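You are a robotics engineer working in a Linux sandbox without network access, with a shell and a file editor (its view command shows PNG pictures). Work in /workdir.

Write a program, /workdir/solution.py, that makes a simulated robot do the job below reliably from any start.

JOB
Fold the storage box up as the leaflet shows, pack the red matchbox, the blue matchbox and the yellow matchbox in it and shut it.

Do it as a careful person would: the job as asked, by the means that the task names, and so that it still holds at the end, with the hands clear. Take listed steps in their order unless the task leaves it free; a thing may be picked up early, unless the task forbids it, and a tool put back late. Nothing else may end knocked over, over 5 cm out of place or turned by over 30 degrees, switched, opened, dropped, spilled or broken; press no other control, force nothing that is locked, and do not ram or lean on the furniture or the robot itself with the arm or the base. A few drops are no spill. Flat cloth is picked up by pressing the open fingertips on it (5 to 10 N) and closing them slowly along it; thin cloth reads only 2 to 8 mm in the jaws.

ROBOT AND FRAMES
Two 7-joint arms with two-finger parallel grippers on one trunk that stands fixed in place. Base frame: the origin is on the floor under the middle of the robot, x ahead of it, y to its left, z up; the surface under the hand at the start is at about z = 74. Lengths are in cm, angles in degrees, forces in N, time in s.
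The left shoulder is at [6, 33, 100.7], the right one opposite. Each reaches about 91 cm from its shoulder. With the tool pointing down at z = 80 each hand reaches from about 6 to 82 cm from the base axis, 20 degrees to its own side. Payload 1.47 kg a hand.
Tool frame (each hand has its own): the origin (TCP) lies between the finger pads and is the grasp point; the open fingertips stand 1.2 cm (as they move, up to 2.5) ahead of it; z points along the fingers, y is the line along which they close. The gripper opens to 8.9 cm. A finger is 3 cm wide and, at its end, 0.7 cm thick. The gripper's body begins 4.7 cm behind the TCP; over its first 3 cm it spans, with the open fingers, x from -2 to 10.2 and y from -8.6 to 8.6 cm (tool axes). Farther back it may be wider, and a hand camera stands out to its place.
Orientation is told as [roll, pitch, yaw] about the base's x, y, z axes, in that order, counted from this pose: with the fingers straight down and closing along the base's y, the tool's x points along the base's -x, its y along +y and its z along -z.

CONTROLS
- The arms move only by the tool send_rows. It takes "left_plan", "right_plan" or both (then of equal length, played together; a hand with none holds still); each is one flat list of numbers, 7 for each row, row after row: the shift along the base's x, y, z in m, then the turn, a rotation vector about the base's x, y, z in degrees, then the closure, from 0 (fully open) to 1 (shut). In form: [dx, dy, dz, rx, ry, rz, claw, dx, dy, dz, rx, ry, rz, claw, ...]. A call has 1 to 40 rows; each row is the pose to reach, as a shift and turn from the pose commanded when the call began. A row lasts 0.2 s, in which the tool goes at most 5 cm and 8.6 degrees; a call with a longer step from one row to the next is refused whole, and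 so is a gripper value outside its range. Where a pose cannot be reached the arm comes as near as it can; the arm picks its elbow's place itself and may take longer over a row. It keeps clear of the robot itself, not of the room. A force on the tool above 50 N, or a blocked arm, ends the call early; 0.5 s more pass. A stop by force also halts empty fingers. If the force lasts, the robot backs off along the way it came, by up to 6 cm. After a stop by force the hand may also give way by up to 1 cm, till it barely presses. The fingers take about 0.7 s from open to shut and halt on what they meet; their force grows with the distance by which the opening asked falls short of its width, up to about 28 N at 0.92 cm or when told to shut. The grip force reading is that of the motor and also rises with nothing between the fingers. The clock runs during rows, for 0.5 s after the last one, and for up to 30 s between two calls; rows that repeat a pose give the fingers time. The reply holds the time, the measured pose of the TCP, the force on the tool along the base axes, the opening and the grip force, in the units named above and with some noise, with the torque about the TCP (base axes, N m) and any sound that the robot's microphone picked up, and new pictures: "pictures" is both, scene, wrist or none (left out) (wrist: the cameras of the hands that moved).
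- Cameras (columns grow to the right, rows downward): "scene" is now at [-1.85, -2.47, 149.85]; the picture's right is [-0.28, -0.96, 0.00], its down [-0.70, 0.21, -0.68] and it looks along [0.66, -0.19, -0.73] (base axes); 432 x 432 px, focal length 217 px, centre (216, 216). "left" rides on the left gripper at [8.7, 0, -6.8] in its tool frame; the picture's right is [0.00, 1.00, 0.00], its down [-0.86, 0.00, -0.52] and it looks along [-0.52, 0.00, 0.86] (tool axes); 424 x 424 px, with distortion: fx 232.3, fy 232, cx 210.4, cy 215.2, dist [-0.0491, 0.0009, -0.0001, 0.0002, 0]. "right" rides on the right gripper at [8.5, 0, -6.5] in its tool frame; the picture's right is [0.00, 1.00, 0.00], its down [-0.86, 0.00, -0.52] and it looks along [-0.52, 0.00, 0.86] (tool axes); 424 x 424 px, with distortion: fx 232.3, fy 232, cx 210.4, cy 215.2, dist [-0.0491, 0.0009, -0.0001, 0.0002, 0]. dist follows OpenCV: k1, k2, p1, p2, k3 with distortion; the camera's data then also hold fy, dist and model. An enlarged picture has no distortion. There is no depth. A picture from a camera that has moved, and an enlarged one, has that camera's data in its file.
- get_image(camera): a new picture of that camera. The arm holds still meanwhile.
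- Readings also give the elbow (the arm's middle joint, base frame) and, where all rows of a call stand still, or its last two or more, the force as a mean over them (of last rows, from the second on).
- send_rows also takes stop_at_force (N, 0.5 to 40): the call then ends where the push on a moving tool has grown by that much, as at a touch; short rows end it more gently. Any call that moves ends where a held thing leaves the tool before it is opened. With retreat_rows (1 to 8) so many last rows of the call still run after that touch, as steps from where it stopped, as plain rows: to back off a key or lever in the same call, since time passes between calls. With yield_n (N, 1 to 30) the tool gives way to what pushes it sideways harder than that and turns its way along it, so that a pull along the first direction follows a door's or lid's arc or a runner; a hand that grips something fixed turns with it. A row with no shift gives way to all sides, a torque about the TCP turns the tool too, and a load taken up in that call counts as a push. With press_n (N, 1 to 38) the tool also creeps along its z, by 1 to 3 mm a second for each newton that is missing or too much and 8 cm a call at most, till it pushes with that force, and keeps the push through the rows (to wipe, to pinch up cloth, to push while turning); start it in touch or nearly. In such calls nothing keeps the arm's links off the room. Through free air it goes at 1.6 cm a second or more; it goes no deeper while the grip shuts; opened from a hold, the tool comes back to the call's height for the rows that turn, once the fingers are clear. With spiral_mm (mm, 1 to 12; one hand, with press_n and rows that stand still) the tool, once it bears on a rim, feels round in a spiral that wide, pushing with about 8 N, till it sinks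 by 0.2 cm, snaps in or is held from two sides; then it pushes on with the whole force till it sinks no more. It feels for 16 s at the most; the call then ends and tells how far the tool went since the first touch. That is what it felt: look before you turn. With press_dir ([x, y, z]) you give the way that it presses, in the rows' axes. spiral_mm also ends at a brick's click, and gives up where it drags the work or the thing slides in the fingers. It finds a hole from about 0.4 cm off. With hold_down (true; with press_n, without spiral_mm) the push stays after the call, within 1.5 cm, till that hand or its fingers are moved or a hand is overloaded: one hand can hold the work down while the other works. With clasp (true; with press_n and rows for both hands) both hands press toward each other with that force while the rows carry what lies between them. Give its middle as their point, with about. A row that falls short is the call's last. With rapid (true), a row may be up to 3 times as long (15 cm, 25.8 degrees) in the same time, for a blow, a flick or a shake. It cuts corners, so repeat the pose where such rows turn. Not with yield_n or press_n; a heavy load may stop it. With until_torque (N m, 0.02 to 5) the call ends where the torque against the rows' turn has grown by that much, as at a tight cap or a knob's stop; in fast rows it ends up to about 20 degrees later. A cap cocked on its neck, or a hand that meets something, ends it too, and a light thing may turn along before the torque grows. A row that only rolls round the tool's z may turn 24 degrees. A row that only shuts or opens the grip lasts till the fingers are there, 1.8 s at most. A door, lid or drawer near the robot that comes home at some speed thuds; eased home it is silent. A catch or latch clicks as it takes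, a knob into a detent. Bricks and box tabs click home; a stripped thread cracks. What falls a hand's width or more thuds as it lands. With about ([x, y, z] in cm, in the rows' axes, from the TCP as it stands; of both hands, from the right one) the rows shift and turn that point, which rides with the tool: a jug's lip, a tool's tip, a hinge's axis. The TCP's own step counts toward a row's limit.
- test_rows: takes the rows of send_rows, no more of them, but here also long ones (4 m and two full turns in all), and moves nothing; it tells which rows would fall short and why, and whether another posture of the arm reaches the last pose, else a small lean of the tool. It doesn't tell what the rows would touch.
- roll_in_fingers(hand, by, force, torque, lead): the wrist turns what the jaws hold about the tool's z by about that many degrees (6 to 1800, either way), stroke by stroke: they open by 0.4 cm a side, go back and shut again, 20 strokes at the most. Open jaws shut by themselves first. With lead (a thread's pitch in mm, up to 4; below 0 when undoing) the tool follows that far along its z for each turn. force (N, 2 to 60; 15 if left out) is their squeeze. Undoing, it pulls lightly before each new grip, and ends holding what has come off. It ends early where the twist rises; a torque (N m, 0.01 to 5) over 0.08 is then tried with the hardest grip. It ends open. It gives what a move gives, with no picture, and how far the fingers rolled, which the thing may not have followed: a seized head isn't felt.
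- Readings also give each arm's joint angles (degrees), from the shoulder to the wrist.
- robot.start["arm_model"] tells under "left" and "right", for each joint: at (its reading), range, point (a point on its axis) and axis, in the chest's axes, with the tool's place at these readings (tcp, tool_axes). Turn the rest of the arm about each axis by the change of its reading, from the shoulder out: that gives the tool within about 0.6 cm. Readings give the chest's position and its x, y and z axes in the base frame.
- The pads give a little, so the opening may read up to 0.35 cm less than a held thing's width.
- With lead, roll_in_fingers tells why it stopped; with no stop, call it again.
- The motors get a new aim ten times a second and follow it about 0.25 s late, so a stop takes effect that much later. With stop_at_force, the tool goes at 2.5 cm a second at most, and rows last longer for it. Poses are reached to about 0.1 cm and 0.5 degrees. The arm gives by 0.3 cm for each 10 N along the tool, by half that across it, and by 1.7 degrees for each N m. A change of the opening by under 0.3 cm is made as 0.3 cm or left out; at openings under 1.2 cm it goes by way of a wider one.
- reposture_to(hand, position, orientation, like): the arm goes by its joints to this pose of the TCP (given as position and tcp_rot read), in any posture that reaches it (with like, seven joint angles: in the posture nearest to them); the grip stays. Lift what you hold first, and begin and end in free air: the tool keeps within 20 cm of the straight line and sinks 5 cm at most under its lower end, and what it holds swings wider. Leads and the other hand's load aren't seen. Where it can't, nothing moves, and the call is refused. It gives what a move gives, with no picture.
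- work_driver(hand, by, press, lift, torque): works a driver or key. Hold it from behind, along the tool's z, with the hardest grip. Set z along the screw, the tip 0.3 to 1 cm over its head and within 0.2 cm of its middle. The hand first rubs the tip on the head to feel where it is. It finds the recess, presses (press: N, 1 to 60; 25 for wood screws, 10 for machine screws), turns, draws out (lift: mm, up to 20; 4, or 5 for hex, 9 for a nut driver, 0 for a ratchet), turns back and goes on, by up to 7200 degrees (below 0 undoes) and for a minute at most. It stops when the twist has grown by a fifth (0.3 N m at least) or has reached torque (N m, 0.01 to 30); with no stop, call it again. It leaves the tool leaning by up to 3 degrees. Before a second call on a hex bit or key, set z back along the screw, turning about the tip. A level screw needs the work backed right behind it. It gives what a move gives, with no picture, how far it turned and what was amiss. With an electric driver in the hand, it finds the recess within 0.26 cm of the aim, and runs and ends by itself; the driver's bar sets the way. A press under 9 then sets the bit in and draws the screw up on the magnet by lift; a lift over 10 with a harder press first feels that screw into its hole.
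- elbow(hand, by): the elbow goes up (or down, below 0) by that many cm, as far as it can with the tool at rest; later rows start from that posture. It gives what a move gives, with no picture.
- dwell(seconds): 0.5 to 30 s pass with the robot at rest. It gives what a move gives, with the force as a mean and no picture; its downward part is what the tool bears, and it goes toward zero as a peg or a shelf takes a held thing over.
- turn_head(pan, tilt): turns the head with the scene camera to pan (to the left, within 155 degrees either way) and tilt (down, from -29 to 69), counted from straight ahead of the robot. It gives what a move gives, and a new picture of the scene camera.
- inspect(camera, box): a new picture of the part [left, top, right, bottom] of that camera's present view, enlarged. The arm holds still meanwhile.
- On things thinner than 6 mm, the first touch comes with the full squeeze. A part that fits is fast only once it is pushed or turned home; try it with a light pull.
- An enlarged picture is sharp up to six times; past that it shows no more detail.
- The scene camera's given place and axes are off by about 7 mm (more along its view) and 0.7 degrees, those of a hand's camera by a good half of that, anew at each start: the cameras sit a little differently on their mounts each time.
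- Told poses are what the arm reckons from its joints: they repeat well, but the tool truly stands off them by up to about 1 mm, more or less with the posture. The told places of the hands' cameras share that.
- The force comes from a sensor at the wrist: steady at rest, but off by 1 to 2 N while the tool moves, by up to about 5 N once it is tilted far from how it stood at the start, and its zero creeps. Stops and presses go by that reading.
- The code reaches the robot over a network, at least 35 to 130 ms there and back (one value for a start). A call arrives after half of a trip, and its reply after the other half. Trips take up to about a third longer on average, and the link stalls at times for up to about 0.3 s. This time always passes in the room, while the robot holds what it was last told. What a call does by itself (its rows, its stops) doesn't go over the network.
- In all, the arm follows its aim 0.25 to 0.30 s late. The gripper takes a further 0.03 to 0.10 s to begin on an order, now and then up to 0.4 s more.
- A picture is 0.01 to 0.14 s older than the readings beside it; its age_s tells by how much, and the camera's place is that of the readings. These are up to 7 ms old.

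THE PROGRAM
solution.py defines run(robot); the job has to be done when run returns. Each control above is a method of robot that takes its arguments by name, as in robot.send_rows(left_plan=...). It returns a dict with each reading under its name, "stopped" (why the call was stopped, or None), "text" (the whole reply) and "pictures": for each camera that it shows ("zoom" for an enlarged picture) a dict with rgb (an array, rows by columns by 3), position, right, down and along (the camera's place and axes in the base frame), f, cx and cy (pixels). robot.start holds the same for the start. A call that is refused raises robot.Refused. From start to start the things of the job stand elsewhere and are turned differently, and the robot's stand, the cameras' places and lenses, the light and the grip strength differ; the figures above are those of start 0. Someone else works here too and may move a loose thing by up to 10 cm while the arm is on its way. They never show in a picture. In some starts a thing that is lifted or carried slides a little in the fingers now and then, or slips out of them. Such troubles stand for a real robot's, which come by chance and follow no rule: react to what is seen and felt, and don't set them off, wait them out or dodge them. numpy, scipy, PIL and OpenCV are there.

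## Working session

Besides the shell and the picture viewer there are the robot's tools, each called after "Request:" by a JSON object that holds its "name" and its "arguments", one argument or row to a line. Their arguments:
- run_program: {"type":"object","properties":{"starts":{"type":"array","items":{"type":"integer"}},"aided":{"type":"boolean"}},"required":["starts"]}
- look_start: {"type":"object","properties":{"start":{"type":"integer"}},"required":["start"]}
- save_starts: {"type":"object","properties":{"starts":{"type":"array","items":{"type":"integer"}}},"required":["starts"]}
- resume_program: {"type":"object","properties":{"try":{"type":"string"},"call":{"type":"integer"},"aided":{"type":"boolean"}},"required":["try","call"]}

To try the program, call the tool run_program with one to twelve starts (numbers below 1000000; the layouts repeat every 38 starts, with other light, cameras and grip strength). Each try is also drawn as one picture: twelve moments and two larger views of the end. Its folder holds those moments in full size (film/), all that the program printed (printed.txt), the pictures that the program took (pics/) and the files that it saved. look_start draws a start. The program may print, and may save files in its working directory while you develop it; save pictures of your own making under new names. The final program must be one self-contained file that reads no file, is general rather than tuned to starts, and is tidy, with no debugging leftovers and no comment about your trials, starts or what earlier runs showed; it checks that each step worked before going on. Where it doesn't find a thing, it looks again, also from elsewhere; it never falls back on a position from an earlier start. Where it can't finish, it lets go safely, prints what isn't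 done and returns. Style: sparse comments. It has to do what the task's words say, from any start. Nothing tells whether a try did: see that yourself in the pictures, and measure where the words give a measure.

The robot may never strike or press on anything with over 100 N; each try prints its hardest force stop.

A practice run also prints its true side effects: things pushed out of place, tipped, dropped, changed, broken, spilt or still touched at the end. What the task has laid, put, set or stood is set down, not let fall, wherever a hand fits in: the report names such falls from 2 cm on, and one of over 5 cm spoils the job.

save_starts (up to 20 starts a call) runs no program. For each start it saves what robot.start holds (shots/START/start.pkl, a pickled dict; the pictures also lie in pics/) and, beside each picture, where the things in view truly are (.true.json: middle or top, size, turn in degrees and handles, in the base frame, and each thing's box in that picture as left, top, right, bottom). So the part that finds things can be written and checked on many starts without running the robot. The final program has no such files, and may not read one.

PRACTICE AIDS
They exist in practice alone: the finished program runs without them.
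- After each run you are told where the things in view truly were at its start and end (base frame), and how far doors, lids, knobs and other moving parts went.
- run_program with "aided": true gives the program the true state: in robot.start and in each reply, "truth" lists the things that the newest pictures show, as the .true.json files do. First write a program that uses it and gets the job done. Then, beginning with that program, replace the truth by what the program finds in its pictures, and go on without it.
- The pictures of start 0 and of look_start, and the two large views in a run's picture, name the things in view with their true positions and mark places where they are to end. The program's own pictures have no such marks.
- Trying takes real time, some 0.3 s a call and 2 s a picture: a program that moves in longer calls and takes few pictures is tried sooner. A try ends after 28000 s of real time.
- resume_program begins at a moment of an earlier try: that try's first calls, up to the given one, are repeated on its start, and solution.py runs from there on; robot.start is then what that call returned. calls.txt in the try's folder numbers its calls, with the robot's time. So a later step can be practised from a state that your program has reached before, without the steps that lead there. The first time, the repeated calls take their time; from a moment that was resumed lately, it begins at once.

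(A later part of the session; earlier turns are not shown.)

```bash
cd /workdir; ls; wc -l src/*.py; cat mk.sh; cat src/a_core.py
```

```text
__pycache__
dev
mk.sh
mont.py
pics
runs
shots
solution.py
src
start0
tmp
  231 src/a_core.py
   48 src/b1_card.py
  247 src/b2_see.py
   76 src/c_moves.py
  357 src/d_fold.py
  273 src/e_pack.py
    1 src/t.py
   19 src/t1.py
   12 src/t2.py
   62 src/x_dbg.py
   53 src/y_aid.py
 1379 total
#!/bin/sh
cat src/[a-e]*_*.py src/x_dbg.py "$@" > solution.py
"""Folds the mailer box, packs the three matchboxes in it and shuts it.

Lengths are in cm and angles in degrees. A hand pose is [tip x, y, z, lean x, lean y, yaw, opening].
The box frame has X to the right, Y toward the lid and its origin under the middle of the floor;
a side s is 1 for the right and -1 for the left.
"""
import re
from functools import partial
from types import SimpleNamespace

import cv2
import numpy as np
from numpy.linalg import norm
from scipy import ndimage
from scipy.spatial.transform import Rotation

TABLE = 74.0
OPEN = 8.88
SHOULDER, WRIST, REACH = np.array([6, 33, 100.7]), 26.9, 63.8
DOWN = np.diag([-1.0, 1.0, -1.0])
HAND = {1: 'right', -1: 'left'}
COLOURS = ('blue', 'red', 'yellow')
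MATCHBOX, LABEL = np.array([5.4, 3.8, 1.7]), (3.7, 1.9)


class Trouble(Exception):
    pass


def vec(*values):
    return np.array(values, float)


def sin(a):
    return np.sin(np.radians(a))


def cos(a):
    return np.cos(np.radians(a))


def turn(*v):
    return Rotation.from_rotvec(np.radians(v)).as_matrix()


def rotvec(matrix):
    return np.degrees(Rotation.from_matrix(matrix).as_rotvec())


def wrap(a, period=360):
    return (a + period / 2) % period - period / 2


# ---------------------------------------------------------------- hands

def tip_ahead(width):
    return np.sqrt(5.5 ** 2 - (width / 2 - 0.86) ** 2) - 2.97


def tool_axes(q):
    return turn(-q[4], q[3], 0) @ turn(0, 0, q[5]) @ DOWN


def tool_pose(q):
    axes = tool_axes(q)
    return q[:3] - axes[:, 2] * tip_ahead(q[6]), axes


def pose_of(tip, axes, near_yaw, width):
    a = np.cross([0, 0, 1], -axes[:, 2])
    a *= np.degrees(np.arccos(np.clip(-axes[2, 2], -1, 1))) / max(norm(a), 1e-9)
    yaw = near_yaw + rotvec(turn(*-a) @ axes @ DOWN @ turn(0, 0, -near_yaw))[2]
    return vec(*tip, a[1], -a[0], yaw, width)


def shifted(q, by=(0, 0, 0), width=None):
    return vec(*(q[:3] + by), *q[3:6], q[6] if width is None else width)


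def raised(q, height, width=None):
    return shifted(q, (0, 0, height), width)


def stretch(q):
    """How far the right wrist would be from its shoulder."""
    axis = tool_axes(q)[:, 2]
    arm = q[:3] - WRIST * axis - SHOULDER * (1, -1, 1)
    return np.hypot(arm @ axis, norm(np.cross(arm, axis)) - 7.6)


def usual_joints(s, q):
    """Roughly the joint angles at q with the elbow on top."""
    wrist = q[:3] - WRIST * tool_axes(q)[:, 2]
    azimuth = np.degrees(np.arctan2(wrist[1] + s * SHOULDER[1], wrist[0] - SHOULDER[0]))
    return vec(s * azimuth, 0, 0, 105, 0, 70, s * (180 + azimuth - q[5]))


class Frame:
    """Where the box stands; turned is 0 when its lid points straight away from the robot."""

    def __init__(self, x, y, turned):
        self.origin, self.turned, self.axes = vec(x, y, TABLE), turned, turn(0, 0, turned - 90)

    def way(self, *v):
        return self.axes @ v

    def at(self, *p):
        return self.origin + self.axes @ p

    def local(self, p):
        return (p - self.origin) @ self.axes

    def pose(self, p, lean=(0, 0), yaw=0, width=0):
        return vec(*self.at(*p), *self.way(*lean, 0)[:2], yaw + self.turned, width)

    def finger(self, p, lean, yaw, width, side):
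        """The pose that puts the tip of the finger on the given side at p."""
        q = self.pose(p, lean, yaw, width)
        across = tool_axes(q)[:, 1]
        return shifted(q, -across * np.sign(across @ self.way(*side)) * width / 2)

    def corner(self, p, lean, way):
        """The pose that puts at p the corner of the shut fingers that leads along the way."""
        q = self.pose(p, lean)
        axes = tool_axes(q)
        return shifted(q, -axes @ (np.sign(self.way(*way) @ axes) * (1.55, 0.59, 0)))


class Arms:
    def __init__(self, robot):
        self.robot, self.last, self.pose, self.clicks = robot, robot.start, {}, 0
        for hand in HAND.values():
            self.pose[hand] = vec(0, 0, 0, 0, 0, 145, OPEN)
            self.sync(hand)

    def measured(self, hand):
        axes = Rotation.from_euler('xyz', self.last[hand + '_tcp_rot'], degrees=True).as_matrix() @ DOWN
        return vec(*self.last[hand + '_position']), axes

    def sync(self, hand):
        point, axes = self.measured(hand)
        yaw, width = self.pose[hand][5:]
        self.pose[hand] = pose_of(point + axes[:, 2] * tip_ahead(width), axes, yaw, width)

    def width(self, hand):
        return self.last[hand + '_grip_width']

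    def force(self, hand):
        return vec(*self.last[hand + '_wrist_force'])

    def rows(self, hand, path, step, swing):
        rows, start = [], self.pose[hand]
        for goal in path:
            poses = [tool_pose(start + (goal - start) * f) for f in np.linspace(0, 1, 9)]
            need = [max(norm(b[0] - a[0]) / step, norm(rotvec(b[1] @ a[1].T)) / swing) for a, b in zip(poses, poses[1:])]
            n = int(np.ceil(max(8 * max(need), abs(goal[6] - start[6]) / 2.5, 1) - 1e-6))
            rows += [start + (goal - start) * k / n for k in range(1, n + 1)]
            start = goal
        return rows

    def plan(self, hand, rows):
        point, axes = tool_pose(self.pose[hand])
        numbers = []
        for q in rows:
            p, a = tool_pose(q)
            numbers += [*(p - point) / 100, *rotvec(a @ axes.T), np.clip(1 - q[6] / OPEN, 0, 1)]
        return {hand + '_plan': [float(x) for x in numbers]}

    def go(self, hand, *path, step=4.0, swing=7.5, wait=0, until_lost=False, **options):
        """Moves through the poses, by at most step and swing a row; tells whether a touch ended the move."""
        rows = self.rows(hand, path, step, swing)
        rows += [rows[-1]] * wait
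        while rows:
            part = rows[:40]
            self.last = self.robot.send_rows(**self.plan(hand, part), **options)
            self.pose[hand], text = part[-1], self.last['text']
            self.clicks += text.count('click')
            (point, axes), (aim, aim_axes) = self.measured(hand), tool_pose(part[-1])
            off, skew = norm(point - aim), norm(rotvec(axes @ aim_axes.T))
            short = 'out of reach' in text or norm(self.force(hand)) < 4 and (off > 0.15 or skew > 1)
            if self.last['stopped'] or 'press_n' in options or short:
                self.sync(hand)
            if not self.last['stopped']:
                if 'out of reach' in text and (off > 1.5 or skew > 12):
                    raise Trouble('the %s hand could not reach its pose' % hand)
                rows = rows[40:]
            elif 'left the tool' in text:
                if until_lost and self.width(hand) < self.pose[hand][6] + 0.15:
                    return True
                done = int(re.search(r'stopped in row (\d+)', text).group(1))
                rows = self.rows(hand, rows[min(done, len(rows) - 1):], 4.8, 8.2)
            elif 'stop_at_force' in options:
                return True
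            else:
                raise Trouble('a move of the %s hand was stopped by force' % hand)
        return False

    def by(self, hand, shift=(0, 0, 0), width=None, **options):
        return self.go(hand, shifted(self.pose[hand], shift, width), **options)

    def twisted(self, s):
        """Whether the arm has flipped or wound up, which would take it to its limits or to the other arm."""
        off = abs(self.last[HAND[s] + '_joint angles'] - usual_joints(s, self.pose[HAND[s]]))
        return max(off[2], off[4], off[6]) > 65 or self.last[HAND[s] + '_joint angles'][5] < 15

    def untwist(self, s, q):
        hand, (point, axes) = HAND[s], tool_pose(q)
        self.by(hand, (0, 0, max(q[2] - self.pose[hand][2], 0)))
        self.last = self.robot.reposture_to(hand=hand, position=point.tolist(), like=usual_joints(s, q).clip(-165, 165).tolist(),
                                            orientation=Rotation.from_matrix(axes @ DOWN).as_euler('xyz', degrees=True).tolist())
        self.pose[hand][5] = q[5]
        self.sync(hand)

    def dwell(self, seconds):
        self.last = self.robot.dwell(seconds=seconds)

    def press(self, hand, q, force, stay=True):
        self.go(hand, raised(q, 8), raised(q, 3))
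        if self.by(hand, (0, 0, -2.2), step=0.5, stop_at_force=6) or not self.by(hand, (0, 0, -1.7), step=0.3, stop_at_force=2):
            raise Trouble('the %s hand did not find the card where it was seen' % hand)
        self.by(hand, press_n=force, hold_down=stay, press_dir=[0, 0, -1], wait=2)

    def draw_back(self, hand):
        """Sets down what the hand carries, loosens its fingers and draws it back along them."""
        self.sync(hand)
        q, width = self.pose[hand], self.width(hand)
        if width > max(3, q[6] + 0.25):
            self.by(hand, (0, 0, TABLE - q[2]), step=0.5, stop_at_force=4)
        if q[2] < TABLE + 16:
            self.by(hand, width=min(width + 1.5, OPEN), wait=2)
            self.by(hand, -9 * tool_axes(q)[:, 2], stop_at_force=15)
```

```bash
cd /workdir; cat src/b1_card.py src/b2_see.py
```

```text
# ---------------------------------------------------------------- the card

THICK, HALF = 0.17, 5.35


def mirrored(half):
    return half + [(-x, y) for x, y in half[::-1]]


def make_panels():
    """name: parent, the way from its crease outward, the crease's place along that way, flat outline."""
    notch = [(1.05 * cos(a), -10.7 + 1.05 * sin(a)) for a in (0, 30, 60)]
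    corner = [(5.13 + 2.2 * cos(a), 23.95 + 2.2 * sin(a)) for a in (0, 30, 60, 90)]
    panels = {'floor': (None, None, 0, mirrored([(8.57, -5.35), (8.57, 5.35)])),
              'front': ('floor', (0, -1), 5.35, mirrored([(8.35, -5.35), (8.35, -10.7)] + notch)),
              'back': ('floor', (0, 1), 5.35, mirrored([(8.35, 5.35), (8.35, 10.8)])),
              'lid': ('back', (0, 1), 10.8, mirrored([(7.8, 10.8), (7.8, 21.2)])),
              'tuck': ('lid', (0, 1), 21.2, mirrored([(7.33, 21.2)] + corner))}
    ear = [(8.35, 10.47), (10.9, 10.47), (13.33, 9.0), (13.33, 5.95), (12.98, 5.6), (8.35, 5.6)]
    wing = [(7.8, 11.0), (9.3, 11.6), (11, 13.3), (12.35, 15.4), (12.35, 19.25), (7.8, 20.8)]
    for s, side in HAND.items():
        for name, parent, crease, outline in (
                ('front ear', 'front', 8.35, [(x, -y) for x, y in ear]), ('back ear', 'back', 8.35, ear), ('wing', 'lid', 7.8, wing),
                ('outer', 'floor', 8.57, [(8.57, -5.4), (14, -5.4), (14, 5.4), (8.57, 5.4)]),
                ('top', side + ' outer', 14, [(14, -5.1), (14.47, -5.1), (14.47, 5.1), (14, 5.1)]),
                ('inner', side + ' top', 14.47, [(14.47, -4.85), (19.73, -4.85), (19.73, 4.85), (14.47, 4.85)])):
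            panels[side + ' ' + name] = parent, (s, 0), crease, [(s * x, y) for x, y in outline]
    return panels


PANELS = make_panels()


def folded(angles):
    """Each panel's turn and shift from the flat blank, in the box frame."""
    placed = {}
    for name, (parent, way, crease, _) in PANELS.items():
        if parent is None:
            placed[name] = np.eye(3), np.zeros(3)
            continue
        a, (x, y) = np.radians(angles.get(name, 0)), way
        cross = np.array([[0, 0, -x], [0, 0, -y], [x, y, 0]])
        fold = np.eye(3) + np.sin(a) * cross + (1 - np.cos(a)) * cross @ cross
        hinge, (axes, shift) = vec(x * crease, y * crease, THICK / 2), placed[parent]
        placed[name] = axes @ fold, shift + axes @ (hinge - fold @ hinge)
    return placed

# ---------------------------------------------------------------- seeing

def outline_marks():
    """Points along every panel's outline as [panel, x, y, inward x, inward y], and a map of the flat blank."""
    marks, flat = [], np.full((1000, 1000), -1, np.int8)
    for k, (*_, outline) in enumerate(PANELS.values()):
        corners = np.array(outline, float)
        cv2.fillPoly(flat, [np.int32(16 * (corners * 16 + 499.5))], k, shift=4)
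        sense = np.sign(cv2.contourArea(np.float32(corners), True))
        for a, b in zip(corners, np.roll(corners, -1, 0)):
            n, (x, y) = int(norm(b - a) / 0.45), (b - a) / max(norm(b - a), 1e-9)
            marks += [(k, *(a + (b - a) * i / n), -sense * y, sense * x) for i in range(1, n)]
    return np.array(marks), flat


MARKS, FLAT = outline_marks()
CARD, GREEN = vec(1.21, 1.01, 0.78), vec(-0.93, 1.07, 0.07)
TINTS = dict(red=(-2, 16, 0.45, 1), yellow=(51, 11, 0.55, 1), blue=(218, 20, 0.4, 1), green=(158, 32, 0.2, 1), pale=(0, 180, 0, 0.36))


class View:
    """A picture and its camera; mount is how far that sits shifted and turned from where it is told to be."""

    def __init__(self, picture, mount=np.zeros(6), gains=1):
        self.picture, self.rgb = picture, np.float32(picture['rgb'] * gains)
        self.focal, self.centre = vec(picture['f'], picture.get('fy', picture['f'])), vec(picture['cx'], picture['cy']) - 0.5
        self.bend = picture.get('dist', (0, 0))[:2]
        self.usable = np.zeros(self.rgb.shape[:2], np.float32)
        self.usable[3:-3, 3:-3] = 1
        if 'dist' in picture:
            self.usable[372:] = self.usable[232:, :150] = self.usable[232:, 268:] = 0
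        self.remount(mount)

    def remount(self, mount):
        axes = np.array([self.picture[k] for k in ('right', 'down', 'along')], float).T
        self.position, self.axes = self.picture['position'] + axes @ mount[:3], axes @ turn(*mount[3:])

    def stretched(self, xy):
        square = np.minimum((xy ** 2).sum(-1, keepdims=True), 4)
        return 1 + self.bend[0] * square + self.bend[1] * square ** 2

    def project(self, points):
        p = (points - self.position) @ self.axes
        xy = p[..., :2] / np.maximum(p[..., 2:], 1e-3)
        return xy * self.stretched(xy) * self.focal + self.centre

    def rays(self, pixels):
        xy = seen = (pixels - self.centre) / self.focal
        for _ in range(5):
            xy = seen / self.stretched(xy)
        return np.column_stack([xy, np.ones(len(xy))]) @ self.axes.T

    def sample(self, pixels):
        """The colours at a grid of pixels, and whether each is clear of the hand and the picture's border."""
        pixels = np.float32(pixels.clip(-9, 999))
        return [cv2.remap(image, pixels, None, cv2.INTER_LINEAR) for image in (self.rgb, self.usable)]

    def from_above(self, centre, half, scale, z):
        x, y = np.meshgrid(*[c + np.arange(-half * scale, half * scale + 1) / scale for c in centre[:2]])
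        rgb, usable = self.sample(self.project(np.stack([x, y, np.full_like(x, z)], -1)))
        return rgb * (usable[..., None] > 0.99), x, y


def tinted(rgb, name):
    middle, within, least, most = TINTS[name]
    hue, saturation, value = cv2.split(cv2.cvtColor(rgb / 255, cv2.COLOR_RGB2HSV))
    return np.float32((abs(wrap(hue - middle)) <= within) & (saturation >= least) & (saturation <= most) & (value > 0.05))


def best_match(layers, scale, turns):
    """Slides and turns patterns over their maps; gives the best sum of mean values, its row, column and turn."""
    best = (-np.inf,)
    for a in turns:
        total = 0
        for image, weight, pattern, half in layers:
            x, y = np.meshgrid(*[np.arange(-int(half * scale), int(half * scale) + 1) / scale] * 2)
            kernel = np.float32(pattern(x * cos(a) + y * sin(a), y * cos(a) - x * sin(a)))
            total = total + weight * cv2.filter2D(image, -1, kernel / kernel.sum(), borderType=cv2.BORDER_CONSTANT)
        row, column = np.unravel_index(total.argmax(), total.shape)
        best = max(best, (total[row, column], row, column, a))
    return best


def flat_panel(x, y):
    return FLAT[np.clip(y * 16 + 500, 0, 999).astype(int), np.clip(x * 16 + 500, 0, 999).astype(int)]


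def find_mat(views, near):
    """The borders of the green mat under the blank: edge (the table's, in front of it), back, left and right."""
    maps = [view.from_above(near, 55, 4, TABLE) for view in views]
    (_, x, y), green = maps[0], np.uint8(sum(tinted(rgb, 'green') for rgb, _, _ in maps) > 0)
    parts, count = ndimage.label(cv2.morphologyEx(green, cv2.MORPH_OPEN, np.ones((5, 5))))
    keep = [k for k in range(1, count + 1) if (parts == k).sum() > 400 and np.hypot(x - near[0], y - near[1])[parts == k].min() < 24]
    if not keep:
        raise Trouble('the mat was not found')
    (front, back), (right, left) = (np.percentile(v[np.isin(parts, keep)], (0.2, 99.8)) for v in (x, y))
    return SimpleNamespace(edge=front - 1.6, back=back, left=left, right=right)


def find_matchbox(view, colour, near, half, labelled=True):
    """[x, y, yaw of the long side] of the matchbox by its label and frame, or, lying face down, by its colour alone."""
    def rectangle(outer, inner=(-1, -1)):
        def within(u, v, size):
            return np.clip(0.5 + 8 * np.minimum(size[0] / 2 - abs(u), size[1] / 2 - abs(v)), 0, 1)
        return lambda u, v: within(u, v, outer) - within(u, v, inner)

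    turns = np.arange(0, 180, 12)
    for scale in (4, 12):
        rgb, x, y = view.from_above(near, half + 5, scale, TABLE + MATCHBOX[2] - 0.4 * (not labelled))
        paint, pale = tinted(rgb, colour), tinted(rgb, 'pale')
        if labelled:
            layers = [(paint, 0.5, rectangle(MATCHBOX, LABEL), 3.5), (pale, 0.5, rectangle(LABEL), 3.5),
                      (paint, -0.15, rectangle(MATCHBOX + 3, MATCHBOX + 1), 5.5)]
        else:
            layers = [(paint, 1, rectangle(MATCHBOX), 3.5), (paint, -0.4, rectangle(MATCHBOX + 1.6, MATCHBOX), 4.5),
                      (paint, -0.8, rectangle(MATCHBOX + 3.6, MATCHBOX + 1.6), 6)]
        score, row, column, along = best_match(layers, scale, turns)
        near, half, turns = (x[row, column], y[row, column]), 1, along + np.arange(-9, 10, 1.5)
    return vec(*near, along) if score > 0.72 else None


def placed(box, angles):
    """The panels' turns and shifts in the base frame; a barely raised back wall leaves the lid lying and the floor tipped."""
    axes, shifts = map(np.array, zip(*folded(angles).values()))
    back = angles.get('back', 0)
    tipped = box.axes @ turn(-back * (back < 32), 0, 0)
    return tipped @ axes, box.at(0, HALF, 0) + (shifts - (0, HALF, 0)) @ tipped.T


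def carried(axes, shifts, marks, offset=0, height=THICK / 2):
    panel = marks[:, 0].astype(int)
    flat = np.column_stack([marks[:, 1:3] + offset, np.full(len(marks), height)])
    return np.einsum('nij,nj->ni', axes[panel], flat) + shifts[panel]


def panel_at(view, axes, shifts, pixels):
    """Which panel the camera would see at each pixel; -1 for none."""
    start, ways = np.einsum('kij,ki->kj', axes, view.position - shifts)[:, None], view.rays(pixels) @ axes
    depth = (THICK / 2 - start[..., 2]) / (ways[..., 2] + 1e-9)
    hit = start + depth[..., None] * ways
    depth[(flat_panel(hit[..., 0], hit[..., 1]) != np.arange(len(axes))[:, None]) | (depth < 0)] = np.inf
    return np.where(np.isfinite(depth.min(0)), depth.argmin(0), -1)


def find_box(view, guess, angles, half, turns):
    """The rough place of the box: card within its outline as the camera sees it, and mat around that."""
    rgb, x, y = view.from_above(guess.origin, half, 1.5, TABLE)
    warmth = np.clip(1 + 12 * (rgb[..., 0] - rgb[..., 1]) / (rgb.mean(2) + 8), -1, 1) * rgb.any(2)
    u, v = np.mgrid[-36:36:0.5, -36:36:0.5]
    ground = guess.origin + np.stack([-v, u, 0 * u], -1).reshape(-1, 3) @ guess.axes.T
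    card = panel_at(view, *placed(guess, angles), view.project(ground)).reshape(u.shape) >= 0
    layers = [(warmth, weight, lambda u, v, mask=mask: ndimage.map_coordinates(mask, (2 * u + 72, 2 * v + 72), order=0), 32)
              for weight, mask in ((0.5, card), (-0.5, ndimage.binary_dilation(card, iterations=6) & ~card))]
    score, row, column, turned = best_match(layers, 1.5, guess.turned + turns)
    return Frame(x[row, column], y[row, column], turned) if score > 0.3 else None


def card_gains(views, box):
    """The gains for red, green and blue that take the camera's colour cast off the flat blank."""
    points = carried(*placed(box, {}), MARKS, MARKS[:, 3:])[None]
    seen = np.concatenate([rgb[usable > 0.99] for rgb, usable in (view.sample(view.project(points)) for view in views)])
    seen = seen[seen.sum(1) >= np.median(seen.sum(1))]
    return CARD / np.median(seen / seen.mean(1, keepdims=True), 0)


def find_edges(view, box, angles, reach):
    """The outline points that should show, each with its normal and the best edge within reach pixels along that."""
    axes, shifts = placed(box, angles)
    pixels, ahead, inward, face = (view.project(carried(axes, shifts, MARKS, *at)) for at in (
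        (), (0.1 * MARKS[:, :2:-1] * (1, -1),), (0.1 * MARKS[:, 3:],), (0, THICK)))
    normals = (ahead - pixels)[:, ::-1] * (1, -1)
    normals *= (np.sign(((pixels - inward) * normals).sum(1)) / (norm(normals, axis=1) + 1e-9))[:, None]
    own, (inner, outer) = MARKS[:, 0].astype(int), (panel_at(view, axes, shifts, pixels + k * normals) for k in (-0.8, 0.8))
    rim = outer < 0
    shows = (inner == own) & (rim | (abs((axes[own, :, 2] * axes[outer, :, 2]).sum(1)) < 0.85))
    thickness = abs(((face - pixels) * normals).sum(1)) * rim
    offsets = np.arange(-reach - 2.5, reach + 2.6, 0.5)
    rgb, usable = view.sample(pixels[:, None] + (offsets + thickness[:, None])[..., None] * normals[:, None])
    light = ndimage.uniform_filter1d(rgb.mean(2), 9, axis=1) + 8
    greener, brighter = (ndimage.gaussian_filter1d(rgb @ mix, 1.8, axis=1, order=1) / light for mix in (GREEN, (0.33,) * 3))
    shading, green = np.tanh(abs(brighter) / 0.06), rgb @ GREEN > 0.2 * light
    strength = np.where(rim[:, None], np.maximum(np.tanh(greener / 0.04), 0.75 * shading * (greener > -0.012) * ~green), shading)[:, 4:-4]
    offsets, rows = offsets[4:-4], np.arange(len(MARKS))
    crest = (strength >= np.roll(strength, 1, 1)) & (strength >= np.roll(strength, -1, 1))
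    peak = ((strength + crest) * (1 - 0.15 * abs(offsets) / reach))[:, 1:-1].argmax(1) + 1
    before, top, after = (strength[rows, peak + k] for k in (-1, 0, 1))
    shift = offsets[peak] + np.clip(0.25 * (after - before) / np.maximum(2 * top - before - after, 1e-3), -0.5, 0.5)
    keep = shows & (usable.min(1) > 0.99)
    return SimpleNamespace(marks=MARKS[keep], normals=normals[keep], rim=rim[keep], shift=shift[keep], strength=top[keep],
                           pixels=(pixels + shift[:, None] * normals)[keep], on_mat=green[keep, :3].all(1))


def fit(views, box, angles, free, reaches, mount=None):
    """Moves the box and its free folds (and, given a mount, the camera) till the outlines lie on the pictures' edges."""
    first = vec(*box.origin[:2], box.turned, *[angles.get(name, 0) for name in free], *([] if mount is None else mount))
    doubt = vec(2, 2, 6, *[4] * len(free), *([] if mount is None else (0.4, 0.4, 0.8, 0.4, 0.4, 0.4)))

    def state(x):
        for view in views * (mount is not None):
            view.remount(x[-6:])
        return Frame(*x[:3]), {**angles, **dict(zip(free, x[3:]))}

    def errors(x):
        axes, shifts = placed(*state(x))
        return np.concatenate([((view.project(carried(axes, shifts, e.marks)) - e.pixels) * e.normals).sum(1) for view, e in zip(views, edges)])

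    x = first
    for reach in reaches:
        edges = [find_edges(view, *state(x), reach) for view in views]
        trust = np.concatenate([e.strength ** 2 * np.where(e.rim, 1, 0.4 * (reach < 4)) for e in edges])
        error = errors(x)
        slope = np.column_stack([(errors(x + 0.01 * step) - error) / 0.01 for step in np.diag(doubt)])
        change = np.zeros(len(x))
        for scale in np.geomspace(reach, reach / 5, 6):
            weighted = slope.T * trust / (1 + ((error + slope @ change) / scale) ** 2) ** 2
            change = np.linalg.solve(weighted @ slope + np.eye(len(x)), (first - x) / doubt - weighted @ error)
        x = x + change * doubt
    return (*state(x), x[-6:])


def borne_out(view, box, angles):
    edges = find_edges(view, box, angles, 1.5)
    return len(edges.rim) > 60 and edges.strength.mean() > 0.5 and edges.on_mat[edges.rim].mean() < 0.15


def best_angle(view, box, angles, name):
    def score(a):
        edges = find_edges(view, box, {**angles, name: a}, 1.5)
        return (edges.strength - 0.45 - edges.on_mat).sum() + 4 * (abs(a - angles[name]) < 7)

    return max(range(-4, 105, 2 if name in ('back', 'lid') else 4), key=score)


def measure_box(view, box, angles, doubtful=()):
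    """The place and the folds of the box, or None; the doubtful folds are tried over their whole range."""
    locked = [side for side in HAND.values() if angles.get(side + ' inner') == 90]
    free = [name for name in angles if name.split()[0] not in locked or 'wing' in name]
    for _ in range(2):
        box, found, _ = fit([view], box, angles, [name for name in free if name == 'back'], (10, 6, 3))
        for name in doubtful:
            found[name] = best_angle(view, box, found, name)
        box, found, _ = fit([view], box, found, free, (3, 2.5, 2))
        if borne_out(view, box, found):
            return box, found
        box = find_box(view, box, angles, 40, np.arange(-32, 33, 4)) or box
    return None
```

```bash
cd /workdir; cat src/c_moves.py src/d_fold.py
```

```text
# ---------------------------------------------------------------- poses at the box

GRIP, LEAN = 3.8, 7


def outward(s):
    """The yaw that turns the hand's camera to side s."""
    return 180 - 90 * s


def slanted(box, s, p, lean=45):
    return box.pose((s * p[0], p[1], p[2]), (s * lean, 0))


def front_grip(box, s, width=0, lean=0, tipped=0, out=0):
    """The pinch on the front wall, with the box tipped onto its edge on side s."""
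    x, z = 8.57 - GRIP, 2.0 * cos(out)
    p = (s * (8.57 - x * cos(tipped) + z * sin(tipped)), -HALF - 2 * sin(out) - width / 12,
         (x + 0.35) * sin(tipped) + z * cos(tipped))
    return box.pose(p, (s * (lean + tipped), -out), outward(s), width)


def lid_grip(box, s, width=0, back=0, y=HALF):
    return box.pose((s * (8.0 + back * sin(27)), y, 12.4 + back * cos(27)), (s * 27, 0), outward(s), width)


def side_jaws(box, s, x, z, lean, width, back=8):
    """Jaws across the wall on side s, with the inner finger's tip at x, z."""
    axes = box.axes @ turn(0, s * lean, 0) @ turn(back, 0, 0) @ turn(0, 0, 90) @ DOWN
    tip = box.at(s * (x + width / 2 * cos(lean)), -0.4, z - width / 2 * sin(lean))
    return pose_of(tip, axes, box.turned, width)


def under_side(box, s, angle, radius, width=0):
    return side_jaws(box, s, 8.9 + radius * cos(angle), radius * sin(angle), 45, width)


def rolling(box, s, angle):
    """The inner finger rolls the inner wall over by the angle while the outer one backs the outer wall."""
    radius = 2.75 - 0.4 * min(angle / 100, 1)
    hinge, radius = (8.57, radius) if angle <= 90 else (8.1, radius - 0.47)
    off = 0.1 + 0.59 * sin(max(45 - angle, 0))
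    x, z = hinge - radius * sin(angle) + off * cos(angle), 5.65 + radius * cos(angle) + off * sin(angle)
    lean = min(45, (180 - angle) / 2)
    return side_jaws(box, s, x, z, lean, 4.1 if angle < 90 else (8.72 - x) / cos(lean))


def closing(box, s, angle, z, lean):
    x = 8.1 - (0.1 + (5.45 - z) * sin(180 - angle)) / cos(180 - angle)
    return side_jaws(box, s, x, z + 0.2, lean, (8.62 - x) / cos(lean))


def behind_flap(box, s, hinge, angle, radius, z, end=1, lean=45):
    """A finger behind a flap on an upright crease at the back (end 1) or front (end -1), folded by the angle."""
    y = 5.45 - radius * sin(angle) + 1.55 * np.clip((90 - angle) / 25, -1, 1)
    return slanted(box, s, (hinge + radius * cos(angle), end * y, z), lean)


def corner_at(box, y, z, edge):
    return slanted(box, 1, (3, y - edge * 1.55, z + 0.38), 40)


def on_lid(box, angle, radius, off=0.1):
    return corner_at(box, HALF - radius * sin(angle) + off * cos(angle), 5.45 + radius * cos(angle) + off * sin(angle), -1)


def on_tuck(box, angle, bend, radius, off=0.1, edge=1):
    total = angle + bend
    return corner_at(box, HALF - 10.4 * sin(angle) - radius * sin(total) + off * cos(total),
                     5.45 + 10.4 * cos(angle) + radius * cos(total) + off * sin(total), edge)



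def gap_to(matchbox, point):
    return max(abs((point[:2] - matchbox[:2]) @ turn(0, 0, matchbox[2])[:2, :2]) - MATCHBOX[:2] / 2)

# ---------------------------------------------------------------- the job

class Bench:
    """What is known of the table, and the ways to look at it."""

    def __init__(self, robot):
        self.robot, self.arms = robot, Arms(robot)
        self.mount, self.gains = np.zeros(6), 1
        self.box = self.mat = None
        self.angles, self.matchboxes, self.packed = {}, {}, []

    def view(self):
        return View(self.robot.get_image(camera='right')['pictures']['right'], self.mount, self.gains)

    def travel(self, goal, height=18):
        """Takes the empty right hand to the goal, over everything on the table."""
        now = self.arms.pose['right']
        top = TABLE + height
        self.arms.go('right', *([raised(now, top - now[2])] if now[2] < top - 1 else []),
                     raised(goal, max(top - goal[2], 0)), goal, wait=1)

    def peer(self, point, height=26, yaw=None):
        """A picture of the point from above, or from as near to that as the arm gets."""
        shoulder = SHOULDER[:2] * (1, -1)
        way = vec(*point[:2]) - shoulder
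        yaw = max(np.degrees(np.arctan2(way[1], way[0])) + 30, 10) if yaw is None else yaw
        way += 3 * vec(cos(yaw), sin(yaw))
        for out in np.arange(max(norm(way), 28), 27, -1):
            q = vec(*(shoulder + way * out / norm(way)), TABLE + height, 0, 0, yaw, OPEN)
            if stretch(q) < REACH - 2 and (self.mat is None or q[0] < self.mat.back - 4):
                break
        self.travel(q, 24)
        return self.view()

    def survey(self):
        """Finds the blank, the mat and the matchboxes, and from three sides of the blank how the camera sits."""
        self.arms.untwist(-1, vec(32, 20, 106, 0, 0, 0, 0))
        turns = np.arange(-180, 180, 4)
        rough = find_box(View(self.robot.start['pictures']['scene']), Frame(55, -25, 0), {}, 55, turns)
        for place in ([rough.origin] if rough else []) + [(40, -28), (62, -28), (50, -5), (50, -50)]:
            views = [self.peer(place, 38)]
            box = find_box(views[0], Frame(*place[:2], 0), {}, 50, turns)
            if box is None:
                continue
            views += [self.peer(box.at(0, 5, 0), 26, 190), self.peer(box.origin + (8, 8, 0), 30, 95)]
            self.gains = card_gains(views, box)
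            views = [View(view.picture, gains=self.gains) for view in views]
            self.box, _, self.mount = fit(views, box, {}, (), (10, 7, 4, 2.5, 2), np.zeros(6))
            if sum(borne_out(view, self.box, {}) for view in views) > 1:
                break
        else:
            raise Trouble('the flat box was not found')
        mat = self.mat = find_mat(views, self.box.at(0, 6, 0))
        for colour in COLOURS:
            seen = [find_matchbox(view, colour, (mat.edge + 20, mat.left - 22), 32) for view in views]
            self.matchboxes[colour] = next((m for m in seen[::-1] if self.on_table(m)), None)
            if self.matchboxes[colour] is None:
                self.locate(colour)

    def on_table(self, seen):
        return seen is not None and self.mat.edge - 2 < seen[0] < self.mat.back + 3

    def spot(self, view, colour, near, half):
        """Looks in the picture for the matchbox, label up or, clear of the neighbouring things, down."""
        seen = find_matchbox(view, colour, near, half)
        if not self.on_table(seen):
            seen = find_matchbox(view, colour, near, half, False)
            if not self.on_table(seen) or seen[1] > self.mat.left:
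                return False
        self.matchboxes[colour] = seen
        return True

    def locate(self, colour):
        mat, known = self.mat, self.matchboxes[colour]
        places = [(mat.edge + x, y) for y in (mat.left - 3, mat.left - 24, mat.right + 5, mat.right - 14) for x in (28, 10)]
        if known is not None:
            places = [known[:2]] + sorted(places, key=lambda place: norm(place - known[:2]))
        if not any(self.spot(self.peer(place), colour, place, 16) for place in places):
            raise Trouble('the %s matchbox was not found' % colour)

    def rest(self, s, yaw=None):
        """Takes the hand up beside the box; with a yaw, makes it ready for the next step."""
        arms, hand = self.arms, HAND[s]
        goal = self.box.pose((s * 22, -5, 17), (s * 20, 0))
        goal[5] = arms.pose[hand][5]
        arms.go(hand, goal)
        if yaw is not None:
            goal = vec(*goal[:5], self.box.turned + yaw, 0)
            if arms.twisted(s) or abs(goal[5] - arms.pose[hand][5]) > 120:
                arms.untwist(s, raised(goal, 12))
            arms.go(hand, goal)

    def measure(self, expected=None):
        """Finds the box again from above; the folds just made are sought anywhere, but first where expected."""
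        for x, y, z in ((0, 1.5, 25.5), (4, 1.5, 31), (-3, -2, 33)):
            self.travel(self.box.pose((x, y, z), (0, -4), 0, OPEN), 0)
            view = self.view()
            found = measure_box(view, self.box, {**self.angles, **(expected or {})}, expected or ())
            if found:
                self.box, self.angles = found
                return view
        raise Trouble('the box was not found as it should be')

    def look(self, expected=None):
        self.rest(-1)
        if self.arms.pose['right'][2] < TABLE + 22:
            self.rest(1)
        view = self.measure(expected)
        self.rest(1)
        return view


class Folding(Bench):
    def pinch(self, s, lean=0):
        arms, hand = self.arms, HAND[s]
        self.rest(s, outward(s))
        arms.go(hand, raised(front_grip(self.box, s, 5, lean), 9), front_grip(self.box, s, 5, lean), wait=1)
        arms.go(hand, *[front_grip(self.box, s, w, lean) for w in (3, 1.5, 0)], wait=3)
        if not 0.08 < arms.width(hand) < 0.5:
            raise Trouble('the front wall is not in the fingers')

    def let_go(self, s):
        self.arms.by(HAND[s], self.box.way(0, -0.25, 0), 3, wait=2)
        self.arms.by(HAND[s], (0, 0, 8))

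    def hold_lid(self, s, at=HALF):
        arms, box, hand = self.arms, self.box, HAND[s]
        axes, shift = folded(self.angles)['lid']
        y = (axes @ (0, 17.7, 0) + shift)[1] - 0.4
        self.rest(s, outward(s))
        arms.go(hand, lid_grip(box, s, 6, 9, y), lid_grip(box, s, 6, 0, y), wait=1)
        arms.go(hand, lid_grip(box, s, 3, 0, (y + at) / 2), lid_grip(box, s, 1.3, 0, at), lid_grip(box, s, 0, 0, at), step=1, wait=3)
        if not 0.08 < arms.width(hand) < 0.7:
            raise Trouble('the lid is not in the fingers')

    def free_lid(self, s):
        self.arms.by(HAND[s], width=5, wait=2)
        self.arms.go(HAND[s], lid_grip(self.box, s, 5, 9))

    def front_wall(self):
        arms, box = self.arms, self.box

        def pad(angle, depth, out=0):
            lean = min(27, 90 - angle)
            p = (-5.5, -HALF - 0.1 - 5.25 * cos(angle) + depth * sin(lean) - out, 0.1 + 5.3 * sin(angle) - depth * cos(lean))
            return box.finger(p, (0, -lean), 270, OPEN, (0, -1, 0))

        def over(angle):
            return box.finger((-5.5, -HALF - 4.3 * cos(angle), 0.2 + 4.3 * sin(angle)), (0, 0), 270, OPEN, (0, -1, 0))

        self.rest(1, 90)
        self.rest(-1, 270)
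        arms.press('right', box.pose((5.5, 1.5, 0.6), (22, 8), 90), 15)
        arms.go('left', raised(pad(0, -3, 0.9), 10))
        arms.go('left', pad(0, -3, 0.9), pad(0, 2.2, 0.9), step=2)
        arms.go('left', *[pad(a, 2.2 - a / 75) for a in (0, 10, 20, 35, 50, 63, 76, 90)],
                *[over(a) for a in (105, 120, 132, 144, 153)], step=1.5)
        arms.dwell(12)
        arms.go('left', over(110), raised(over(80), 4))
        self.rest(-1)
        arms.by('right', (1, 0, 8))

    def crease_back(self):
        arms, box = self.arms, self.box

        def arc(a):
            return box.pose((GRIP, HALF - 10.7 * cos(a) + 2 * sin(0.6 * a), 10.7 * sin(a) + 2 * cos(0.6 * a)), (0, 0.6 * a), 90)

        self.pinch(1)
        self.rest(-1, 270)
        arms.press('left', box.pose((-6, 8.7, 0.6), (-27, 0), 270), 6)
        arms.go('right', *[arc(a) for a in range(10, 61, 10)], step=1.5, wait=12)
        arms.go('left', box.pose((-7, 9, 8), (-27, 0), 270), box.pose((-8, 7, 17), (-27, 0), 270), box.pose((-20, -2, 18), (-20, 0), 270))
        arms.go('right', *[arc(a) for a in range(50, -1, -10)], step=2)

    def back_wall(self):
        arms, box = self.arms, self.box

        def lift(a):
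            return box.pose((9.5, 6.9 + 13.2 * cos(a), max(1.2, 13.2 * sin(a) - 3.8)), (45, min(a / 3 - 20, 0)))

        def push(a):
            radius = np.interp(a, (100, 125), (9.5, 4.5))
            return box.corner((8.25, HALF + radius * cos(a) + 0.1 * sin(a), 0.1 + radius * sin(a) - 0.1 * cos(a)),
                              (49, np.interp(a, (75, 115), (12, 0))), (0, -sin(a), cos(a)))

        creased = self.angles.get('back', 0) > 12
        self.rest(-1, 270) if creased else self.crease_back()
        arms.press('left', box.pose((-6, 0, 0.6), (-25, -5), 270), 15)
        if not creased:
            self.let_go(1)
        self.rest(1, 0)
        arms.go('right', *[box.pose(p, (45, -11)) for p in ((17, 17.5, 7), (14.8, 18, 1.2), (10.5, 18.3, 1.2))], step=3)
        arms.go('right', lift(30), lift(45), lift(60), push(75), push(87), step=2, wait=10)
        arms.go('right', push(75), lift(60), lift(38), step=3)
        arms.go('left', box.pose((-8, 0, 7), (-25, -5), 270))
        arms.press('left', box.pose((-17, 0, 0.2), (-10, 0), 270, 6.6), 20)
        arms.go('right', lift(45), lift(60), *[push(a) for a in (75, 88, 100, 112, 125, 137)], step=2)
        arms.go('right', push(146), push(158), step=0.3, stop_at_force=10)
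        arms.dwell(12)
        arms.go('right', *[push(a) for a in (137, 125, 112, 100, 88, 80)], slanted(box, 1, (14.5, 9, 10)), step=2)
        arms.by('left', (0, 0, 8))

    def ear(self, s, end, most):
        arms, box, hand = self.arms, self.box, HAND[s]

        def at(angle, radius=3.1):
            q = behind_flap(box, s, 8.8, angle, radius, 1.6, end)
            if end > 0:  # lean away from the lid's wing
                late = np.clip((angle - 90) / 60, 0, 1)
                q[2:5] = q[2] + 1 + 0.6 * late, *box.way(s * (45 - 23 * late), -18 - 9 * late, 0)[:2]
            return q

        start = shifted(at(0, 3.8), box.way(0, end * 1.7, 0))
        arms.go(hand, *[shifted(start, box.way(s * x, y, z)) for x, y, z in ((4, -3, 13), (3, 0, 7), (2, 0, 0))], start)
        arms.go(hand, at(0, 3.8), at(25, 3.7), at(50, 3.4), *[at(a) for a in (70, 90, 115, 140, most)], step=1.5, wait=4)
        arms.go(hand, at(140), at(110), at(80), shifted(at(80), box.way(s * 7, 0, 6)))

    def back_ear(self, s):
        self.pinch(s)
        self.hold_lid(-s)
        self.let_go(s)
        self.rest(s, 0)
        self.ear(s, 1, 165)
        if s > 0:  # lifting the lid bends this wing into the side wall's way
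            self.arms.go('right', *[slanted(self.box, 1, (x, y, 11.5)) for x, y in ((15, 2), (11, 2), (11, 5.4))], step=1.5, wait=5)
            self.arms.go('right', *[slanted(self.box, 1, (x, 2, 11.5)) for x in (11, 15)])
        self.free_lid(-s)

    def front_ear(self, s):
        self.rest(s, 0)
        self.pinch(-s, 14)
        self.ear(s, -1, 162)
        self.let_go(-s)

    def outer_wall(self, s):
        arms, box, hand, other = self.arms, self.box, HAND[s], HAND[-s]
        self.rest(s, 0)
        self.pinch(-s)
        arms.go(other, front_grip(box, -s, 0, 0, 12, 3))
        arms.go(hand, slanted(box, s, (22.5, -1.5, 7)))
        arms.go(hand, slanted(box, s, (22.5, -1.5, 1)), slanted(box, s, (17.5, -1.5, 1)), step=2)
        arms.go(other, front_grip(box, -s, 0, 0, 0, 2))
        arms.go(hand, *[under_side(box, s, a, r) for a, r in ((25, 8.5), (45, 8.2), (65, 8), (78, 7), (87, 4.5))], step=1.5, wait=15)
        arms.go(hand, *[under_side(box, s, a, r) for a, r in ((75, 6), (55, 8), (35, 9), (30, 13))], step=3)
        self.let_go(-s)

    def inner_wall(self, s):
        arms, box, hand = self.arms, self.box, HAND[s]
        first, clicks = self.angles.get(HAND[-s] + ' inner') != 90, arms.clicks
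        if first:  # the back wall has to be kept upright till one side is locked
            self.pinch(s)
            self.hold_lid(-s, HALF + 0.4)
            self.let_go(s)
        else:
            self.pinch(-s, 22)
        self.rest(s, 0)
        arms.go(hand, under_side(box, s, 28, 14), under_side(box, s, 22, 9))
        arms.go(hand, under_side(box, s, 45, 8.2), under_side(box, s, 65, 8), under_side(box, s, 78, 8.2, 4.2), step=1.5)
        arms.go(hand, *[rolling(box, s, a) for a in range(0, 111, 10)], step=0.6, swing=4)
        for angle, z, lean in ((130, 3.0, 15), (145, 2.1, 8), (158, 1.8, 4), (170, 1.9, 2), (180, 2.0, 0)):
            arms.go(hand, closing(box, s, angle, z, lean), step=0.4, swing=4, wait=2)
        arms.by(hand, width=0, wait=5)
        arms.by(hand, width=2.5, wait=3)
        arms.by(hand, (0, 0, 5.5))
        if arms.clicks < clicks + 2:  # the tabs are not home yet: press on the wall's top
            arms.go(hand, side_jaws(box, s, 8.2, 7, 0, 0, 5), wait=2)
            arms.by(hand, (0, 0, -2), step=0.2, stop_at_force=10)
            arms.by(hand, (0, 0, 3))
        arms.by(hand, (0, 0, 4))
        (self.free_lid if first else self.let_go)(-s)

    def wing(self, s):
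        arms, box, hand = self.arms, self.box, HAND[s]

        def at(angle):
            return behind_flap(box, s, 8.25, angle, 2.9, 8.9, 1, 55)

        start = slanted(box, s, (11.3, 8.5, 8.9), 55)
        arms.go(hand, shifted(start, box.way(s * 4.5, -6, 6)), shifted(start, box.way(s * 2.5, 0, 4)), start)
        arms.go(hand, *[at(a) for a in (0, 25, 50, 70, 90, 115, 140, 162)], step=1.5)
        arms.dwell(8)
        arms.go(hand, at(130), at(100), at(80), shifted(at(80), box.way(s * 7, 0, 3)))

    def tuck(self):
        arms, box = self.arms, self.box

        def at(bend, off=0.1):
            return on_tuck(box, 0, bend, 3.6, off, np.clip((bend - 90) / 12, -1, 1))

        start = at(0, 1.5)
        arms.go('right', shifted(start, box.way(14, -5, 0)), shifted(start, box.way(10, 0, 0)), start)
        arms.go('right', *[at(a) for a in (0, 25, 50, 78, 90, 102, 118)], step=1.5, wait=3)
        arms.go('right', at(100), at(80), at(45), shifted(at(45), box.way(10, 0, 2)))

    def right_flaps(self):
        self.rest(1, 0)
        self.hold_lid(-1)
        self.wing(1)
        self.tuck()
        self.free_lid(-1)

    def left_flap(self):
        self.rest(-1, 0)
        self.pinch(1)
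        self.wing(-1)
        self.let_go(1)

    def shut(self):
        arms, box = self.arms, self.box
        self.rest(1, 0)
        self.rest(-1, 270)
        arms.press('left', box.pose((-8.1 - 1.55 * cos(25), 0, 5.55 - sin(25)), (-25, 0), 270, 6), 12)
        start = on_lid(box, 0, 9.5, 1.5)
        arms.go('right', shifted(start, box.way(12, 0, 0)), start)
        arms.go('right', *[on_lid(box, a, 9.5) for a in (0, 15, 30, 45, 60, 72, 84)], step=2.5, wait=5)
        arms.go('right', on_lid(box, 72, 9.5), on_lid(box, 58, 10.4), on_tuck(box, 58, 62, 0), step=2.5)
        for part in (((60, 63, 1.5), (62, 67, 2.9)), ((60, 85, 3),), ((55, 100, 3), (54, 112, 3)), ((61, 112, 3),), ((69, 109, 3),)):
            arms.go('right', *[on_tuck(box, *p) for p in part], step=1.5)
        arms.by('right', box.way(0, -2, 0.5))
        arms.by('right', (0, 0, 6))
        arms.go('right', on_lid(box, 60, 9.5, 0.3), *[on_lid(box, a, 9.5) for a in (65, 75, 84)], step=1.5)
        arms.by('right', (0, 0, -1.6), step=0.3, stop_at_force=12)
        arms.by('right', (0, 0, 8))
        arms.by('left', box.way(-4, 0, 9))

    def drag(self, goal):
        """One stroke with the open fingers pressed on the blank, which slips and follows by about half."""
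        arms, box, pivot = self.arms, self.box, (0, 3.5, 0)
        way, spin = goal.origin - box.origin, np.clip(goal.turned - box.turned, -19, 19)
        way *= min(1, 5 / max(norm(way), 1e-6))
        after = Frame(*(box.origin + way)[:2], box.turned + spin)
        way = after.at(*pivot) - box.at(*pivot)
        start = shifted(box.pose(pivot, (0, 0), 90 - 0.8 * spin, OPEN), -0.55 * way)
        start[3] -= 3 * max(stretch(start) + 2 - REACH, 0)
        arms.press('right', start, 8, False)
        q, sway = arms.pose['right'], box.way(0, min(abs(spin) / 2, 3), 0)
        arms.go('right', *[q + vec(*(2.1 * way * t + sway * sin(720 * t)), 0, 0, 2.6 * spin * t, 0) for t in np.arange(1, 9) / 8],
                step=0.8, swing=6, press_n=8, press_dir=[0, 0, -1])
        arms.by('right', (0, 0, 4))
        self.box = after

    def bring(self, goal, near, straight):
        for _ in range(14):
            self.measure()
            off = abs(goal.origin - self.box.origin)
            if off[0] < near and off[1] < near + 1 and abs(self.box.turned) < straight:
                return
            self.drag(goal)
        raise Trouble('the flat box could not be slid into place')

    def carry_box(self, goal):
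        self.pinch(-1)
        self.arms.go('left', front_grip(goal, -1), step=1.5, swing=3, wait=2)
        self.box = goal
        self.let_go(-1)
```

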